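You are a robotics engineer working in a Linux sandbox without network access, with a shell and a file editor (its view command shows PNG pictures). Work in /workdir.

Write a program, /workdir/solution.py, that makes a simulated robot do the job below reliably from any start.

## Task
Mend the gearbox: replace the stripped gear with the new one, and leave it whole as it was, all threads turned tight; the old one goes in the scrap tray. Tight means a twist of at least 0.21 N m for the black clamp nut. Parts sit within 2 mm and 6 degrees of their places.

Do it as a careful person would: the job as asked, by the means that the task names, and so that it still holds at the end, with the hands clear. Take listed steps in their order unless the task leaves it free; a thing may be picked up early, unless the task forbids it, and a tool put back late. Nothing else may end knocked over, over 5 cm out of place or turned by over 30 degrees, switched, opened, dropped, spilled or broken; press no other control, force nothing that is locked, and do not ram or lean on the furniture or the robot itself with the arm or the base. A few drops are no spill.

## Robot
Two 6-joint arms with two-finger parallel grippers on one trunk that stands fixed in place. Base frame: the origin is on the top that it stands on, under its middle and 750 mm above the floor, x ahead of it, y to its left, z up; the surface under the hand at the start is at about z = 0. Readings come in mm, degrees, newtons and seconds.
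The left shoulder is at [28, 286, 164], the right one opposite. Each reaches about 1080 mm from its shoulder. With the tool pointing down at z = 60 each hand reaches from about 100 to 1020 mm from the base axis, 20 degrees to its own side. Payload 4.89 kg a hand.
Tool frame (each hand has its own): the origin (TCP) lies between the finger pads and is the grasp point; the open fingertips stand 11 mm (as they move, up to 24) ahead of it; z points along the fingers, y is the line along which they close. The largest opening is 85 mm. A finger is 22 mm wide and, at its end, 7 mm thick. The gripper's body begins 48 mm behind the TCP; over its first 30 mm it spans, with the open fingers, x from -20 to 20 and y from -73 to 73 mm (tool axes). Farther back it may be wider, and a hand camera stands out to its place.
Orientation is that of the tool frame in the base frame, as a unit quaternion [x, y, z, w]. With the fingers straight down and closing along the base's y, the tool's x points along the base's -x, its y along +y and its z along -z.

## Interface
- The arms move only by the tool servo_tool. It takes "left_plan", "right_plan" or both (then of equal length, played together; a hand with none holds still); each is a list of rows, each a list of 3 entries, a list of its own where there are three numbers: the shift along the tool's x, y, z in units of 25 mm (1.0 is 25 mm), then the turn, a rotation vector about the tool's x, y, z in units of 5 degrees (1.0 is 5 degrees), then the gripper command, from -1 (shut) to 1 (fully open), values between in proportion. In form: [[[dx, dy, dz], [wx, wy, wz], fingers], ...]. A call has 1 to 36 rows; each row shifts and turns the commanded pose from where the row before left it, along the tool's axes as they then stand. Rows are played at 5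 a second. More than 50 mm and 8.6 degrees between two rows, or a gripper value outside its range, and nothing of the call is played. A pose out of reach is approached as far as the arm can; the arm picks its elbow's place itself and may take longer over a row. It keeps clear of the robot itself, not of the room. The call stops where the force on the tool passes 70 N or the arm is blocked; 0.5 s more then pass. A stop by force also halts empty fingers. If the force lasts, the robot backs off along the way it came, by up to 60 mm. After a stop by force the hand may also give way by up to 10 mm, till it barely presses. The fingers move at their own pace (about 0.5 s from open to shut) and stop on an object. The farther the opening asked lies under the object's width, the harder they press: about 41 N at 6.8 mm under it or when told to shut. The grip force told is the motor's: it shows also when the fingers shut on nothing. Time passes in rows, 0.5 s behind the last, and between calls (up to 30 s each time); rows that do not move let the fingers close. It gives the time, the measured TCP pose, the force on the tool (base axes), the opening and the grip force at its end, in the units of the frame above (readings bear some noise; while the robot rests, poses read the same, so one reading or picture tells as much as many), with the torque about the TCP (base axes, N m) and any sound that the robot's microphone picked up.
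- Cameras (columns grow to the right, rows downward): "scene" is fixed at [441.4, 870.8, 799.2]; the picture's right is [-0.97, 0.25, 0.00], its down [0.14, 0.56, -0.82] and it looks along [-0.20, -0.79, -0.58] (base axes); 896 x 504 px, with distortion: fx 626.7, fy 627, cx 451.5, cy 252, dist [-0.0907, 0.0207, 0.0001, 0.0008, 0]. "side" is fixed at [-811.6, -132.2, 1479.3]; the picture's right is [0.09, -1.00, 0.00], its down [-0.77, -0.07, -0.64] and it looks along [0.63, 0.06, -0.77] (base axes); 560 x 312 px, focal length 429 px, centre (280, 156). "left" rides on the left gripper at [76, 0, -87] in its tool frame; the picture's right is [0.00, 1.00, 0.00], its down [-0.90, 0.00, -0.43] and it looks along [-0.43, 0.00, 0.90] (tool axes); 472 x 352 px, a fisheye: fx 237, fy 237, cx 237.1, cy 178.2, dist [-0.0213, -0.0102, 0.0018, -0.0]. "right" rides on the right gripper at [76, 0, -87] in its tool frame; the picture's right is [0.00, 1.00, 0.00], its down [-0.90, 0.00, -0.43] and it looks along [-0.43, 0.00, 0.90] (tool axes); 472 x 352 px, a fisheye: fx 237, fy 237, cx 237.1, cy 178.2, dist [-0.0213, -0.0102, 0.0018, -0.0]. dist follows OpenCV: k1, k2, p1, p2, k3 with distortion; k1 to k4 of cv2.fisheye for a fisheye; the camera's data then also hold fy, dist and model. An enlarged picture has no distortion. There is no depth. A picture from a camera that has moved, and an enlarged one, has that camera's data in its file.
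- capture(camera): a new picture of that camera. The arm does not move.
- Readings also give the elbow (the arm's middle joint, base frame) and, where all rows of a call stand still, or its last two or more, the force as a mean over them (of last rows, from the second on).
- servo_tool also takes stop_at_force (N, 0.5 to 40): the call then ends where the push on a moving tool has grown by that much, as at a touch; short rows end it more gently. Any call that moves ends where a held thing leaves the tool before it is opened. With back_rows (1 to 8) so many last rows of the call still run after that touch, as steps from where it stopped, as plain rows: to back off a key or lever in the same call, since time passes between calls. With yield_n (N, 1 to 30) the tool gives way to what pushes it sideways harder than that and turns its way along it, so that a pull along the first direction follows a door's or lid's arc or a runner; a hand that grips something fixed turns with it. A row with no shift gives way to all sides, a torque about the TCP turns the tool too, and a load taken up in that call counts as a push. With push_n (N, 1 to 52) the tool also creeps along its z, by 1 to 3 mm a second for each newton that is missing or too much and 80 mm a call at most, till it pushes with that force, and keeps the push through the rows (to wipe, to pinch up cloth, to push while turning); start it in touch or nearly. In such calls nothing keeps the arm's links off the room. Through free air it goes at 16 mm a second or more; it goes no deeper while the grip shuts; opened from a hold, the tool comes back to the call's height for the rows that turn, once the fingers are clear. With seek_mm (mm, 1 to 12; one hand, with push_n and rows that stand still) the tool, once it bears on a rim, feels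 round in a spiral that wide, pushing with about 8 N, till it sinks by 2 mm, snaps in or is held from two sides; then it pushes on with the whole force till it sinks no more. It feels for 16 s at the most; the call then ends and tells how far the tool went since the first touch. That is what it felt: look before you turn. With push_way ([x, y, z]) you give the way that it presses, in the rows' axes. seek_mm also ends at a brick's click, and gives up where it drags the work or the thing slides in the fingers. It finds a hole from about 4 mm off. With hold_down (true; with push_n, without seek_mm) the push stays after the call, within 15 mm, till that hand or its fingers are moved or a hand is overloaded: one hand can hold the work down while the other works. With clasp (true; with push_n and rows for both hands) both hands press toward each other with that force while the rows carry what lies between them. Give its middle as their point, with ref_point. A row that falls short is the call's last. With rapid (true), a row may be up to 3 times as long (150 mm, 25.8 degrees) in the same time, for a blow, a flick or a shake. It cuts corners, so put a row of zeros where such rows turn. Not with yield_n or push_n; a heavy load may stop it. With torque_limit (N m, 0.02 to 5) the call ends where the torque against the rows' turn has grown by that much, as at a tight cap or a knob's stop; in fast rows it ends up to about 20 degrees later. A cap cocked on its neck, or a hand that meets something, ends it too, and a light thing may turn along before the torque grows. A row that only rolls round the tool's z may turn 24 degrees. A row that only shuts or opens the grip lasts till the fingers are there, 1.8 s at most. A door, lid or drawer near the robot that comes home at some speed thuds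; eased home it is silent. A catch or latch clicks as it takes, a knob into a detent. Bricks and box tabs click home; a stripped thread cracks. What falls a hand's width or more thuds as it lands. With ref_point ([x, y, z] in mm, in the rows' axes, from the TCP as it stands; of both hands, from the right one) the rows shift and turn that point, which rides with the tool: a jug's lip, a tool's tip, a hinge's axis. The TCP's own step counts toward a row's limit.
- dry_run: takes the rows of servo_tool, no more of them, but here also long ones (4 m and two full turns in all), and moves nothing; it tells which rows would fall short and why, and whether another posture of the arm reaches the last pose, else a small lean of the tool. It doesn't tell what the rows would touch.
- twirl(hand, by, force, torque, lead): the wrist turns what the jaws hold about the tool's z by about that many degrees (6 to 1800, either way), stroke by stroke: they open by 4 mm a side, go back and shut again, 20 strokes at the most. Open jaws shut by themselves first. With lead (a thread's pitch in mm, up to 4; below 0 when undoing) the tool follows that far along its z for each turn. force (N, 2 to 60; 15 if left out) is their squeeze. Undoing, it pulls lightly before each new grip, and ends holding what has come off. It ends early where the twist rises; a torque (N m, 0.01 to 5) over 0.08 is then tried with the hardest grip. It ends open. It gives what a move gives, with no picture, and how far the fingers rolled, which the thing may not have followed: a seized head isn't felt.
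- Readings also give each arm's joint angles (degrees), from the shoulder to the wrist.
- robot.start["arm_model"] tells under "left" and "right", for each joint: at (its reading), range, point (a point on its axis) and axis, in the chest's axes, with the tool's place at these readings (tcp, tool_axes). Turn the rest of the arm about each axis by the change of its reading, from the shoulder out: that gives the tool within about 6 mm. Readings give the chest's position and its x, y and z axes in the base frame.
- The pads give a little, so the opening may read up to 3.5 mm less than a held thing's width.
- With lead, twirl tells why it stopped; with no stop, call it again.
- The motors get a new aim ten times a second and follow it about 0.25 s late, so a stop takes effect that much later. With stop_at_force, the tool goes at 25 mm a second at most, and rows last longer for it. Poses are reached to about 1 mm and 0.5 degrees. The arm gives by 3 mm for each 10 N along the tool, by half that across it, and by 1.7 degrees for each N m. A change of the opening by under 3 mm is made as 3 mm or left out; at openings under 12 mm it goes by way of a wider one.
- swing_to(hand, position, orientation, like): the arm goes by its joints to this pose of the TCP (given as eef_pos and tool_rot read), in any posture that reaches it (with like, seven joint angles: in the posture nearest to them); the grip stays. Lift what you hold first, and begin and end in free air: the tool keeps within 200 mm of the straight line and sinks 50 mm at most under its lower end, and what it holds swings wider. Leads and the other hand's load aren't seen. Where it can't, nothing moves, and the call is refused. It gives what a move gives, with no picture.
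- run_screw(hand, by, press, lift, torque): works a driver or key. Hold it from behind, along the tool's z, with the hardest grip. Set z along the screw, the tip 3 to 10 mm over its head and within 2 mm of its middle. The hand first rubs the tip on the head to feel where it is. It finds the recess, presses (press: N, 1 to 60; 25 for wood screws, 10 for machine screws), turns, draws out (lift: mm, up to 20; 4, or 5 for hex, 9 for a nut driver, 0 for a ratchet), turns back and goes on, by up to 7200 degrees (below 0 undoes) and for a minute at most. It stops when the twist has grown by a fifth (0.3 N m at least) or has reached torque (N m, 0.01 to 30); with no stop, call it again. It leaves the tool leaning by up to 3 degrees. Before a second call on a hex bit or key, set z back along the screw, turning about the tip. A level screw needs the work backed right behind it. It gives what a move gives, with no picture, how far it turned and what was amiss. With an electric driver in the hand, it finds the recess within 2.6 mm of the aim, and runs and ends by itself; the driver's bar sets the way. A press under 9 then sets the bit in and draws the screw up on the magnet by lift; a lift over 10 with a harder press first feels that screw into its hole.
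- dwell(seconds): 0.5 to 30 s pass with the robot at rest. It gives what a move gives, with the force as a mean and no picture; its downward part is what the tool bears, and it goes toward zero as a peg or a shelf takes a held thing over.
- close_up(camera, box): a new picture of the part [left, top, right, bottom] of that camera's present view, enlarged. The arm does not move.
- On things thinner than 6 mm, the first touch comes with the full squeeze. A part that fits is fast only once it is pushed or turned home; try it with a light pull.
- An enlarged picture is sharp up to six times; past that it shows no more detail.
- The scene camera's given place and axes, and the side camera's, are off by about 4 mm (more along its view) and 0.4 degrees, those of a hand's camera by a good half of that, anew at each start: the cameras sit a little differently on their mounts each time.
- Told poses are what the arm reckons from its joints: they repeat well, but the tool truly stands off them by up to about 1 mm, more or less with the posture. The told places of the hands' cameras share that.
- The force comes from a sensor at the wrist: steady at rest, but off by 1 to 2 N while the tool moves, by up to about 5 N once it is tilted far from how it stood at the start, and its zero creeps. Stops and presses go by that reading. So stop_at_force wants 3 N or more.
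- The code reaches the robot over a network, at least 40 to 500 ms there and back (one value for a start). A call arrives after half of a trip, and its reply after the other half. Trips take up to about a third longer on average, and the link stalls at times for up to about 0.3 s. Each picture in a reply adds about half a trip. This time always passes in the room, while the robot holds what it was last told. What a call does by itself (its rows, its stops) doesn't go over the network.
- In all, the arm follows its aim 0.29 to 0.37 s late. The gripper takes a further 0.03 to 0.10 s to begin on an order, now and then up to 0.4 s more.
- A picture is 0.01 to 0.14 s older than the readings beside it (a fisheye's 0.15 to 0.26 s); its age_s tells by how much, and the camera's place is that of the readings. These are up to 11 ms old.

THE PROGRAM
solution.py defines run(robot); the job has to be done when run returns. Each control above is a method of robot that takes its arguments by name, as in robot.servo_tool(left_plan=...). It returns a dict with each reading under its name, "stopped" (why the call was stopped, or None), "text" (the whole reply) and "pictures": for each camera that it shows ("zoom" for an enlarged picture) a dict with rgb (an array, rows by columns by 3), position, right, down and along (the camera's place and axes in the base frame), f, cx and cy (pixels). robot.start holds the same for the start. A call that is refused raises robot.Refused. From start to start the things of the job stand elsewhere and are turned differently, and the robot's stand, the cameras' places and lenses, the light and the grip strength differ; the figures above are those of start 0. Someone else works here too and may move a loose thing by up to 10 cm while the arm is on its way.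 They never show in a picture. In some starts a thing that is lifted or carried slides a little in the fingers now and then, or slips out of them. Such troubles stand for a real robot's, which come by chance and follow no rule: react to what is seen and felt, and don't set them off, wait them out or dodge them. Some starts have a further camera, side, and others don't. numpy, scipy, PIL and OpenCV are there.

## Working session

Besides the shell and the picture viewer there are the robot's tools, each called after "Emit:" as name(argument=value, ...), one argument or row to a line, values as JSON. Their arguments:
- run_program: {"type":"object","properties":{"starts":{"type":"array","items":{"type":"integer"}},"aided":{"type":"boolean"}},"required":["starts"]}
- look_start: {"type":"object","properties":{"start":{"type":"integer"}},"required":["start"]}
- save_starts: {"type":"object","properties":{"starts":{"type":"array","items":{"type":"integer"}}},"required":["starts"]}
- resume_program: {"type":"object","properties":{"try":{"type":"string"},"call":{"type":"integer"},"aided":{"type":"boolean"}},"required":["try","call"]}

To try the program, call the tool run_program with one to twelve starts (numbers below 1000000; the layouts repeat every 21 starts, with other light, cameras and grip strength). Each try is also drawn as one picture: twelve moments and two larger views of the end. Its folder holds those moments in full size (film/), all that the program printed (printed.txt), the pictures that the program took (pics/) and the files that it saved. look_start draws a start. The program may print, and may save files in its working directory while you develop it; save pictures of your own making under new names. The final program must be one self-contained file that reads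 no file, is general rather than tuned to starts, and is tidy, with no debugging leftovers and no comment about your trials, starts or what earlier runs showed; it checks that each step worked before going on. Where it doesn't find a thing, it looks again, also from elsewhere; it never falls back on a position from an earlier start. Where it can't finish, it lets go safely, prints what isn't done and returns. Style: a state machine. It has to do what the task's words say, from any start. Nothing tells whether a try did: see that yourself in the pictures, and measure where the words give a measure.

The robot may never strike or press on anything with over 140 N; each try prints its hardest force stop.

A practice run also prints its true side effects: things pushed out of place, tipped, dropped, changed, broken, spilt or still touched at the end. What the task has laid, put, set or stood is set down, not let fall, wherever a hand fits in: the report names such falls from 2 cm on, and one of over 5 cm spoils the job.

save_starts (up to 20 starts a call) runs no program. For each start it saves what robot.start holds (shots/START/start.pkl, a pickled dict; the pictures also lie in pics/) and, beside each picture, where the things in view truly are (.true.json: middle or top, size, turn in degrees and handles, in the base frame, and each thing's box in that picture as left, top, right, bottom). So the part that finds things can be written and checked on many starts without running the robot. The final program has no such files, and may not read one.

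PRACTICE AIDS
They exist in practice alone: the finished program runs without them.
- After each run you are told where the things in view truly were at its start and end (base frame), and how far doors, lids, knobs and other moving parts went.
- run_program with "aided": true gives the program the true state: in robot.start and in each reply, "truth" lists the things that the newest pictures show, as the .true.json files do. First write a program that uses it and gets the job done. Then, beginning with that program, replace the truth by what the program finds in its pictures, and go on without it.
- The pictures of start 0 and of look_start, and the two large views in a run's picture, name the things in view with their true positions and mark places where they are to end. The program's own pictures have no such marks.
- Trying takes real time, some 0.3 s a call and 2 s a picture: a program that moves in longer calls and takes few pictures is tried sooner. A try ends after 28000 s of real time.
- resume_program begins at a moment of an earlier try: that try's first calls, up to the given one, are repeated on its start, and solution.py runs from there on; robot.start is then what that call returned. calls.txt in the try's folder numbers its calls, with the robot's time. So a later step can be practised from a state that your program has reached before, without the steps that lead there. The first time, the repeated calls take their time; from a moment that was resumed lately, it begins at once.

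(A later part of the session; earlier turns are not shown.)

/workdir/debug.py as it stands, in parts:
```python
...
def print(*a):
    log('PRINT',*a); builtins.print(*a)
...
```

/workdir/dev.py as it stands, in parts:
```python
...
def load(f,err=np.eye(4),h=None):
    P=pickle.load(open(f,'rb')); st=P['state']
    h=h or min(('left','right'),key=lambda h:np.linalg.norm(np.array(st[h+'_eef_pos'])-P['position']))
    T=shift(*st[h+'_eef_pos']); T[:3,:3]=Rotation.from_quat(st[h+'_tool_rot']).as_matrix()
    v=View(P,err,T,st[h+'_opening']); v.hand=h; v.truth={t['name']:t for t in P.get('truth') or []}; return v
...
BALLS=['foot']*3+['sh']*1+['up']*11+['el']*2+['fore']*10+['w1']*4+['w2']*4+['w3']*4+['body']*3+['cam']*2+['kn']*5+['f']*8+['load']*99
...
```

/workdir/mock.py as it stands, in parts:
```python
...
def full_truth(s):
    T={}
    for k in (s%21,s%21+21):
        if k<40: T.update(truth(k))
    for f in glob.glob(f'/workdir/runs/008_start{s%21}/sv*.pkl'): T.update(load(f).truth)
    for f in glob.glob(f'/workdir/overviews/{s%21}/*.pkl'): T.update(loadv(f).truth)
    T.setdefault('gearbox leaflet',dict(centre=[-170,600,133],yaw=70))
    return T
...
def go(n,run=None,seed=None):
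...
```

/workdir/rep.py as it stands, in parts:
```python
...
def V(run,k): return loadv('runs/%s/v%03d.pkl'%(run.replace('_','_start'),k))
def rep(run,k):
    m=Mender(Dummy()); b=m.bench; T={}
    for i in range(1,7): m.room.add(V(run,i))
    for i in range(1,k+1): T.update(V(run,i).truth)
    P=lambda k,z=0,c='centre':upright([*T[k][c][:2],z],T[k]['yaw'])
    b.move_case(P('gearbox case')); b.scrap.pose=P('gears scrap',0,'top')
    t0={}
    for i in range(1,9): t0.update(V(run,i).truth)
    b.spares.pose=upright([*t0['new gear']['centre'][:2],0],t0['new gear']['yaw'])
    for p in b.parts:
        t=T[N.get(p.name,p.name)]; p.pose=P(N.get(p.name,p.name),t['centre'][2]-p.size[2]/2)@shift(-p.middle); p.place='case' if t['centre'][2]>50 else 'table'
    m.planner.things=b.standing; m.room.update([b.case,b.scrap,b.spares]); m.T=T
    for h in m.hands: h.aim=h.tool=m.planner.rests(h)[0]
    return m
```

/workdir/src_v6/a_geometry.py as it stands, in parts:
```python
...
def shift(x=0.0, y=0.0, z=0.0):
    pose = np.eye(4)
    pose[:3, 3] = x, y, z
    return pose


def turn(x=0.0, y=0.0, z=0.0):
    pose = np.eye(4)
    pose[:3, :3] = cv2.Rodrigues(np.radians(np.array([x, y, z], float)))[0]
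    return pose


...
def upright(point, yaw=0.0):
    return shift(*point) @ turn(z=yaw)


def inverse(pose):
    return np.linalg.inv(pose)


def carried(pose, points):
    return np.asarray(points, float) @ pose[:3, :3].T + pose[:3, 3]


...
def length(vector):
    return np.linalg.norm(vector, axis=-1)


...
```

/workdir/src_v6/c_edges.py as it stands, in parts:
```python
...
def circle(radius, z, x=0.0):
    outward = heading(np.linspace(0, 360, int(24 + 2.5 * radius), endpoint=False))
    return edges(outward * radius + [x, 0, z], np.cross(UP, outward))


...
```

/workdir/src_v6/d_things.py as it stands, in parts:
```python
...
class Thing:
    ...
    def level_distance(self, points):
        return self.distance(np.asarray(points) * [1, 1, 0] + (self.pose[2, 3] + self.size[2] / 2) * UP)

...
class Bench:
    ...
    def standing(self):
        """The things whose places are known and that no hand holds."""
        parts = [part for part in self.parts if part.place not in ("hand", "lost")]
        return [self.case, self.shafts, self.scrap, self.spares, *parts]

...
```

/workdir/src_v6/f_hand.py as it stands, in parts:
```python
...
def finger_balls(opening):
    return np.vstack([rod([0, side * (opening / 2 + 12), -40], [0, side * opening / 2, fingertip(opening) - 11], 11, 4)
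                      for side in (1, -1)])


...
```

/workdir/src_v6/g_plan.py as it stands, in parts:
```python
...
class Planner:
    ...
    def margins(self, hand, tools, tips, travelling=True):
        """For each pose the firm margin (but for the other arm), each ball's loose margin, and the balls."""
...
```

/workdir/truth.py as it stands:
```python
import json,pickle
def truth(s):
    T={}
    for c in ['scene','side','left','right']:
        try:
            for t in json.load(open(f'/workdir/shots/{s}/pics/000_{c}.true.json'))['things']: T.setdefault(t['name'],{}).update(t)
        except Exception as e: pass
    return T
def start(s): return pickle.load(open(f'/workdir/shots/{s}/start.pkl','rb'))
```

```bash
cd /workdir && grep -B8 -A4 "leant" runs/034_start472/log.txt | grep -v "loc v" | cut -c1-200; grep -B3 -A1 "leant" runs/022_start75/log.txt runs/024_start101/log.txt | cut -c6-230
```

```text
214/467   plan right lean 15 w 26.6 (587.2 139.4 36.6) y-9.0 t165.0 taker None
215/472     r 5  (590.8 138.1 54.6) q-132 F (-0.1 -0.5 -0.6) T0.06 op 38.8 0.1
216/472   sight stripped gear None (590.9 138.4 0.0) y126.0 t0.0 err (-0.1 -1.6 0.1) y0 truetilt 0
217/475     r 3  (587.5 138.3 54.8) q-132 F (0.0 -0.5 -0.9) T0.05 op 38.8 0.1
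218/477     r 3  (587.4 138.8 53.7) q-132 F (-0.3 -0.7 -0.6) T0.07 op 38.8 0.0
218/477     settle (-0.32 -0.12 -0.25) (0.04 0.33 0.06)
219/479     r 5 {'stop_at_force': 6} (587.6 139.0 36.8) q-132 F (0.0 -0.6 -0.7) T0.05 op 38.8 0.1 the right forearm leant on something, up to 7 N
220/481     r 1  (587.6 138.9 37.0) q-132 F (-0.4 -1.0 0.4) T0.06 op 26.9 38.8
220/481 STATE lift stripped gear scrap right cpu88
221/483     r 6  (587.9 138.7 152.1) q-132 F (-0.5 -0.5 -1.2) T0.05 op 26.9 38.4
221/483 STATE set_down stripped gear scrap right cpu88
022_start75/log.txt-16/26     l 12  (300.5 129.9 440.2) q21 F (0.4 0.8 0.0) T0.04 op 85.1 0.0
022_start75/log.txt-19/29     l 6  (299.7 350.1 439.9) q-10 F (0.2 0.2 0.5) T-0.01 op 85.1 0.0
022_start75/log.txt-20/29 STATE identify None None left cpu2
022_start75/log.txt:22/44     l 24  (25.9 164.5 306.8) q-99 F (0.6 -0.3 -0.7) T0.03 op 85.1 0.0 the left upper arm leant on something, up to 6 N
022_start75/log.txt-24/44       loc v8 n354 share 0.83 (90.9 162.6 2.4) y84.1 t0.0 d (0.4 0.0 10.4) -1.0

024_start101/log.txt-148/280   sight stripped gear None (396.5 381.5 4.0) y62.4 t0.0 err (0.5 -0.5 0.1) y-1 truetilt 0
024_start101/log.txt-148/280 STATE approach new gear case right cpu60
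024_start101/log.txt-148/280   plan right lean 15 w 26.6 (392.4 -152.6 40.6) y133.2 t165.0 taker None
024_start101/log.txt:150/283     r 13  (396.4 373.1 150.8) q42 F (-0.2 0.3 0.0) T0.02 op 85.3 0.1 the right upper arm leant on something, up to 23 N stops so far: 1 stopped in row 2 (right hand): the arm was blocked; the comm
024_start101/log.txt-151/284     r 1  (396.3 382.6 151.8) q40 F (0.3 -0.3 0.8) T-0.01 op 85.3 0.1 stops so far: 1
```

```bash
cd /workdir && pkill -f mockmove; cat /tmp/mm?.txt | wc -l; cat /tmp/mm?.txt | grep -v -E "OK.*W[12] " | cut -c1-500; cat /tmp/mm?.txt | awk '$7<10 {print $1,$7,$8,$9,$10}' | tr '\n' ';'; grep -E "  sight " runs/034_start472/log.txt | cut -c1-60 | head -9;  LEAF=8 OMP_NUM_THREADS=1 python3 -c "
from mock import *
go(10,'034_start472')" | cut -c1-200 | tail -12
```

```text
68
10 4 26 50 78;17 9 240 124 149;17 5 240 121 149;17 3 240 122 149;47/94   sight clamp nut None (198.0 -285.1 80.0) y-53.5 t0.0
143/279   sight clamp nut None (270.9 -179.7 0.0) y111.9 t0.
147/290   sight cover None (225.9 -322.1 76.0) y-53.8 t0.0 e
162/342   sight cover None (589.6 -60.1 0.0) y126.4 t0.0 err
166/356   sight output gear None (225.7 -322.1 65.0) y-53.6 
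180/389   sight output gear None (449.3 19.2 0.0) y-53.8 t0.
184/396   sight stripped gear None (197.5 -283.6 54.3) y-53.
198/434   sight stripped gear None (590.9 140.0 0.0) y126.3 
214/467   sight stripped gear None (590.4 138.9 0.0) y126.0 
LEAF right 7 fore [476. -58. 308.  55.] room -9.0 (586.80 140.51 45.25) yaw -9.00 tilt 165.00 ['take', 'feel', 'follow']
LEAF right 5 fore [476. -58. 305.  55.] room -10.0 (586.80 140.51 40.90) yaw -9.00 tilt 165.00 ['take', 'feel', 'follow']
LEAF right 2 fore [476. -57. 301.  55.] room -12.0 (586.80 140.51 36.55) yaw -9.00 tilt 165.00 ['take', 'feel', 'follow']
LEAF right 2 fore [476. -57. 301.  55.] room -12.0 (586.80 140.51 36.55) yaw -9.00 tilt 165.00 ['take', 'feel', 'follow']
LEAF right 2 fore [476. -57. 301.  55.] room -12.0 (586.80 140.51 36.55) yaw -9.00 tilt 165.00 ['take', 'grip', 'set_fingers', 'follow']
10 OK t507 n224 cpu56 -190.0 2 22 50 78 13 cla:l>(270,-180) cov:l>(590,-60) out:l>(450,20) str:l>(590,140) str:r15>s new:l15>c out:l15>c cov:l>c cla:l>c H338 034_start472 None W0 {}
```

```bash
cd /workdir && cat > t40.py <<'E'
from rep import *
fs=sorted(glob.glob(f'runs/034_start472/v*.pkl'))
k=[i for i,f in enumerate(fs) if (lambda d:d['state']=='take' and d['part']=='stripped gear' and d['hand']=='right')(pickle.load(open(f,'rb')))][0]+1
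m=rep('034_472',k); L,R=m.hands; v=V('034_472',k)
tool=shift(-3,1,-18)@v.tool
firm,loose,balls=m.planner.margins(R,tool[None],finger_balls(40),False)
Lf=m.T['gearbox leaflet']; leaf=upright([*Lf['centre'][:2],0],Lf['yaw']); print(Lf)
if carried(inverse(leaf),m.T['gearbox case']['centre'])[1]>0: leaf=leaf@turn(z=180)
pts=carried(leaf,[[x,-96+t*140,t*265] for x in np.linspace(-210,210,30) for t in np.linspace(0,1,22)])
print(firm,pts[[21,-1]])
for j in range(15,35): print(BALLS[j],balls[0,j].round(),loose[0,j-15].round(),(length(pts-balls[0,j,:3]).min()-balls[0,j,3]).round())
Rm=m.room; H=((Rm.distances<0)*Rm.cells[...,2]+10*(Rm.distances<0)).max(2)
im=np.dstack([H*0.85,(Rm.bare>0)*np.clip(60+Rm.bare,0,120),H*0.85]).astype(np.uint8)
for th in m.bench.standing(): im[th.level_distance(Rm.floor)<0]=170
im=cv2.resize(im,None,fx=5,fy=5,interpolation=0)
P=lambda p:tuple(((p[:2]-Rm.floor[0,0,:2])*.5+2)[::-1].astype(int).tolist())
for b in balls[0,15:35]: cv2.circle(im,P(b),int(b[3]/2),(0,255,255),1)
for p in pts[21::22]: cv2.circle(im,P(p),2,(255,255,255),-1)
cv2.imwrite('v/a.jpg',im[150:560,100:750])
E
python3 t40.py
```

```text
{'name': 'gearbox leaflet', 'centre': [482.0, -312.0, 133.0], 'size': [420.0, 193.0, 265.0], 'yaw': -72.0, 'tilt': 0, 'foot_top_z': [0.0, 265.0]}
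[67.34] [[ 458.95  -98.68  265.  ]
 [ 588.74 -498.13  265.  ]]
el [ 282. -223.  468.   70.] 58.0 220.0
el [ 241. -175.  468.   70.] 94.0 238.0
fore [ 282. -223.  468.   55.] 73.0 235.0
fore [ 310. -199.  444.   55.] 58.0 194.0
fore [ 337. -176.  420.   55.] 50.0 154.0
fore [ 365. -153.  396.   55.] 37.0 114.0
fore [ 393. -129.  372.   55.] 33.0 75.0
fore [ 421. -106.  348.   55.] 13.0 37.0
fore [448. -82. 324.  55.] -10.0 8.0
fore [476. -59. 300.  55.] -13.0 1.0
fore [504. -35. 276.  55.] 3.0 24.0
fore [532. -12. 252.  55.] 22.0 59.0
w1 [540. -22. 252.  50.] 23.0 63.0
w1 [514.   9. 252.  50.] 41.0 72.0
w1 [488.  40. 252.  50.] 65.0 92.0
w1 [462.  70. 252.  50.] 39.0 119.0
w2 [431.  69. 248.  46.] 57.0 125.0
w2 [462.  96. 255.  46.] 19.0 149.0
w2 [493. 122. 263.  46.] -13.0 178.0
w2 [525. 149. 270.  46.] -15.0 210.0
```

View /workdir/v/a.jpg

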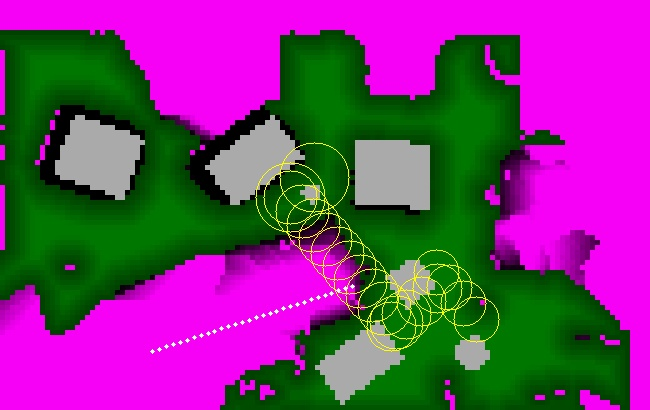

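```bash
cd /workdir && wc -l src/*.py
```

```text
    87 src/a_geometry.py
    89 src/b_view.py
   282 src/c_edges.py
   288 src/d_things.py
    70 src/e_arm.py
   212 src/f_hand.py
   223 src/g_plan.py
   303 src/h_eyes.py
   539 src/i_job.py
  2093 total
```

```bash
cd /workdir && cat src/g_plan.py
```

```text
# ---------------------------------------------------------------------------------------------- planning

HOVER_HEIGHT, HANDOVER_GAP, ARM_GAP = 152.0, 70.0, 22.0


def hovering(tool):
    return raised(tool, max(HOVER_HEIGHT - tool[2, 3], 0.0))


def stood_off(tool, by):
    """A hovering pose drawn back so that the camera looks past a held part."""
    return shift(*-by * unit(tool[:3, 0] * [1, 1, 0])) @ hovering(tool)


def waiting(side, swing, reach=400):
    """A pose high up for an idle arm that is swung outward by an angle."""
    point = shoulder_of(side) + reach * heading(side * swing) + 134 * heading(side * (swing - 90))
    return pointing_down([*point[:2], 650], side * swing)


class Planner:
    """Chooses poses and ways that keep the arms clear of each other, of the mast and of what is on the table.

    A pose has two margins: `firm` to the robot and the known things, which has to be positive, and `loose` to the
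    space that was not seen free, which is only preferred.
    """

    def __init__(self, hands, room):
        self.hands, self.room, self.things = hands, room, list
        self.failed, self.bumps = [], []

    def other(self, hand):
        return next(other for other in self.hands if other is not hand)

    def rests(self, hand):
        """The poses in which an idle arm has room to wait."""
        poses = np.array([waiting(hand.side, swing, reach) for swing in (15, 0, 35, -20) for reach in (400, 320)])
        return poses[self.margins(hand, poses, hand.tips())[0] > 0]

    def margins(self, hand, tools, tips, travelling=True):
        """For each pose the firm margin (but for the other arm), each ball's loose margin, and the balls."""
        posture, tips = Posture(hand.side, tools), riding(tools, tips)
        balls = np.hstack([posture.whole, tips])
        checked = balls if travelling else posture.whole
        firm = [posture.slack, gap(np.hstack([posture.end, tips]), posture.root) - ARM_GAP,
                gap(balls[:, posture.root.shape[1]:], MAST) - 6, gap(posture.root, MAST) + 15,
                (balls[..., 0] - balls[..., 3]).min(1) - self.room.back,
                (posture.end[..., 2] - posture.end[..., 3]).min(1) - 8]
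        firm += [3 * ((thing.distance(checked[:, 3:, :3]) - checked[:, 3:, 3]).min(1) - 4) for thing in self.things()]
        firm += [length(tools[:, :3, 3] - point) - 60 for who, point in self.bumps if who is hand]
        behind = (posture.root[:, :5, 0] - posture.root[:, :5, 3]).min(1) - self.room.open_behind
        return np.min(firm, 0), np.column_stack([self.room.gaps(checked[:, posture.root.shape[1]:]), behind]), balls

    def costs(self, hand, options, tips, travelling=False):
        """Rates options, each a row of poses that the hand has to take. What can't be done costs without end."""
        options = np.asarray(options)
        shape = options.shape[:2]
        firm, loose, balls = self.margins(hand, options.reshape(-1, 4, 4), tips, travelling)
        firm, loose = firm.reshape(shape).min(1) * self.swings_to(hand, options[:, 0]), loose.min(1).reshape(shape)
        balls, other = balls.reshape(*shape, -1, 4)[firm > 0], self.other(hand)
        if len(balls):
            apart_by = [gap(balls, arm).min(1) - ARM_GAP for arm in other.body(self.rests(other))]
            firm[firm > 0] = np.minimum(firm[firm > 0], np.max(apart_by, 0))
        cost = np.maximum(30 - firm, 0) + (0.5 * np.maximum(20 - loose, 0) + 2 * np.maximum(5 - loose, 0)).sum(1)
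        return np.where(firm > 0, cost + 100 * self.failures(hand, options).sum(1), np.inf)

    def swings_to(self, hand, tools):
        """Tells for each pose whether the shoulder's housing gets there without sweeping through something."""
        swings = np.linspace(hand.posture().swing, Posture(hand.side, tools).swing, 16)
        housing = shoulder_of(hand.side) + HOUSING_OFFSET * heading(swings - 90 * hand.side)
        distances = [thing.distance(housing) for thing in self.things()]
        return np.all([distance.min(0) > np.minimum(distance[0] - 1, HOUSING_RADIUS) for distance in distances], 0)

    def failures(self, hand, tools):
        """How often the hand has come to grief at each of these poses."""
        return sum(((np.abs(tools - pose) < [0.25, 0.25, 0.1, 15]).all((-2, -1))
                    for who, pose in self.failed if who is hand), np.zeros(tools.shape[:-2]))

    def effort(self, hand, start, goals):
        """Roughly the seconds that it takes to get to each of the goals."""
        goals = np.asarray(goals)
        rolls = Posture(hand.side, goals).roll - hand.posture(start).roll
        return np.maximum(np.abs(rolls) / 40, length(goals[:, :3, 3] - start[:3, 3]) / 220)

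    def retires(self, hand):
        """Tries to take a hand up to a rest; tells whether it got there."""
        rests = sorted(self.rests(hand), key=lambda rest: self.failures(hand, rest))
        return any(self.gets_to(hand, rest) for rest in rests[:3])

    def make_way(self, hand, poses):
        """Sees that the other arm is clear of these poses. An empty hand that hems it in backs out first."""
        if not self.clears(hand, poses) and (hand.load or not self.retires(hand) or not self.clears(hand, poses)):
            self.failed.append((hand, poses[0]))
            raise Trouble(f"the {self.other(hand).name} arm cannot make way")

    def clears(self, hand, poses):
        """Tries to send the other arm to a rest that is out of the way of these poses; tells whether it is there."""
        other = self.other(hand)
        ends, way = hand.body(np.array([hand.aim, *poses])), hand.body(np.array(next(self.ways(hand, poses[0]))))
        rests = np.array([other.aim] * int(other.aim[2, 3] > 410) + list(self.rests(other)))
        room = [min(gap(ends, arm).min(), 70) + 0.2 * min(gap(way, arm).min(), 70) for arm in other.body(rests)]
        ranked = np.argsort(np.arange(len(rests)) + 20 * self.failures(other, rests) - room)
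        choices = [rests[index] for index in ranked[:4] if room[index] >= min(room[ranked[0]], 40)]
        return any(np.allclose(rest, other.aim, atol=1) or self.gets_to(other, rest) for rest in choices)

    def ways(self, hand, goal):
        """Tracks from the hand's aim to a goal, the lowest and shortest first."""
        shoulder = shoulder_of(hand.side)

        def lifted(pose, height):
            away = (carried(pose, -WRIST * UP) - shoulder) * [1, 1, 0]
            pull = max(length(away) - 90 - np.sqrt(790 ** 2 - (height + 80) ** 2), 0)
            return shift(*(height - pose[2, 3]) * UP - pull * unit(away)) @ pose

        def round_shoulder(start, end, bulge):
            swings = np.linspace(hand.posture(start).swing[0], hand.posture(end).swing[0], 5)
            frames = [upright(shoulder, swing) for swing in swings]
            first, last = (inverse(frames[k]) @ pose @ shift(z=-WRIST) for k, pose in ((0, start), (-1, end)))
            wrists = between(first, last, roll=hand.roll_between(start, end), count=4)
            return [frame @ shift(x=bulge) @ wrist @ shift(z=WRIST) for frame, wrist in zip(frames[1:-1], wrists)]

        yield hand.through(goal)
        ends, half = (hand.aim, goal), (goal - hand.aim)[:2, 3] / 2
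        to_corner = np.sign(half[0]) * half * [-1, 1]
        heights = sorted({round(pose[2, 3]) for pose in ends} | {200, 260, 330, 420})
        for height in [height for height in heights if min(pose[2, 3] for pose in ends) - 1 < height < 500]:
            start, end = (pose if height < pose[2, 3] + 5 else lifted(pose, height) for pose in ends)
            middle = between(start, end, roll=hand.roll_between(start, end), count=2)[0]
            yield hand.through(start, end, goal)
            for aside in ([70, 0], [-70, 0], 0.6 * to_corner, to_corner):
                yield hand.through(start, shift(*aside) @ middle, end, goal)
            for bulge in (0, 70):
                yield hand.through(start, *round_shoulder(start, end, bulge), end, goal)

    def shortfall(self, hand, track):
        """How much room a track lacks. It need not have more than there is at its ends."""
        firm, loose, balls = self.margins(hand, np.array([hand.aim, *subdivided(hand.aim, track, 16)]), hand.tips())
        firm = np.minimum(firm, gap(balls, self.other(hand).body()) - ARM_GAP)
        lack = np.maximum(2 * (min(0, firm[0] - 1, firm[-1] - 1) - firm),
                          (np.minimum(12, loose[[0, -1]].min(0) - 3) - loose).max(1))
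        return np.linalg.norm(np.maximum(lack, 0), 4)

    def eased(self, hand, track):
        """Bends a track here and there for as long as that gives it more room; gives its shortfall and the track."""
        least, chance = self.shortfall(hand, track), np.random.default_rng(len(self.failed))
        along = np.arange(1, len(track) + 1) / len(track)
        for _ in range(120):
            bump = np.sqrt(along * (1 - along)) * np.exp(-((along - chance.random()) / chance.uniform(0.1, 0.5)) ** 2)
            push = chance.normal(0, [30, 30, 30, 15]) * chance.uniform(0.3, 2)
            bent = [shift(*share * push[:3]) @ pose @ turn(z=share * push[3]) for share, pose in zip(bump, track)]
            shortfall = self.shortfall(hand, bent)
            if shortfall < least:
                least, track = shortfall, bent
            if not least:
                break
        return least, subdivided(hand.aim, track, 49)

    def free_way(self, hand, goal):
        """A track to the goal that the arm can follow. A little less room will do once other plans have failed."""
        tight = []
        for track in self.ways(hand, goal):
            shortfall = self.shortfall(hand, track)
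            if shortfall:
                tight.append((shortfall, track))
            elif hand.can_follow(track):
                return track
        best, allowed = None, min(8 + 3 * len(self.failed), 35)
        for _, track in sorted(tight, key=lambda entry: entry[0])[:4]:
            shortfall, track = self.eased(hand, track)
            if shortfall < allowed and hand.can_follow(track):
                best, allowed = track, shortfall
            if not allowed:
                break
        return best

    def gets_to(self, hand, goal):
        """Tries to take a hand to a pose in free air; tells whether it got there."""
        start, track = hand.aim, self.free_way(hand, goal)
        if track and not hand.follow(track + track[-1:]):
            return True
        if track:
            self.bumps.append((hand, hand.aim[:3, 3]))
            hand.retrace([start, *track])
        self.failed += [(hand, goal), (self.other(hand), self.other(hand).aim)]
        return False

    def travel(self, hand, goal):
        if not self.gets_to(hand, goal):
            raise Trouble(f"the {hand.name} arm found no free way")

    def meeting(self, giver, grasps):
        """A pose in the air for the giver's load, and the grasp by which the other hand can take it there."""
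        taker = self.other(giver)
        places = itertools.product((200, 280, 360), (-80, 0, 80), (220, 380), range(0, 360, 30), range(0, 360, 90))
        options = [(upright(point, yaw) @ turn(y=90) @ turn(z=roll), grasp)
                   for *point, yaw, roll in places for grasp in grasps]
        giving = np.array([pose @ inverse(giver.hold) for pose, _ in options])
        taking = np.array([pose @ grasp.tool for pose, grasp in options])
        firm = gap(Posture(giver.side, giving).whole, Posture(taker.side, taking).whole) - 50
        costs = 0.05 * giving[:, 2, 3]
        for (hand, tools), back in itertools.product(((giver, giving), (taker, taking)), (0, HANDOVER_GAP)):
            tools = tools @ shift(z=-back)
            margin, loose, _ = self.margins(hand, tools, hand.tips())
            firm = np.minimum(firm, margin)
            costs += np.maximum(30 - loose.min(1), 0) + 100 * self.failures(hand, tools)
        if firm.max() <= 0:
            raise Trouble("the hands have no room to meet")
        return options[np.where(firm > 0, costs + np.maximum(80 - firm, 0), np.inf).argmin()]

    def roll_range(self, hand, tool):
        """The widest span of wrist angles through which the hand can roll at a pose."""
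        rolls = np.linspace(3 - ROLL_LIMIT, ROLL_LIMIT - 3, 45)
        tools = np.array([tool @ turn(z=roll) for roll in rolls - hand.posture(tool).roll])
        firm, loose, balls = self.margins(hand, tools, finger_balls(40), travelling=False)
        free = np.minimum(firm, gap(balls, self.other(hand).body()) - ARM_GAP) > 0
        for needed in (8, -10, -np.inf):
            spans = ndimage.label(free & (loose.min(1) > needed))[0]
            span = rolls[spans == 1 + np.bincount(spans, minlength=2)[1:].argmax()]
            if len(span) > 14 or (len(span) > 4 and needed == -np.inf):
                return span[0], span[-1]
        raise Trouble(f"the {hand.name} hand has no room to turn")
```

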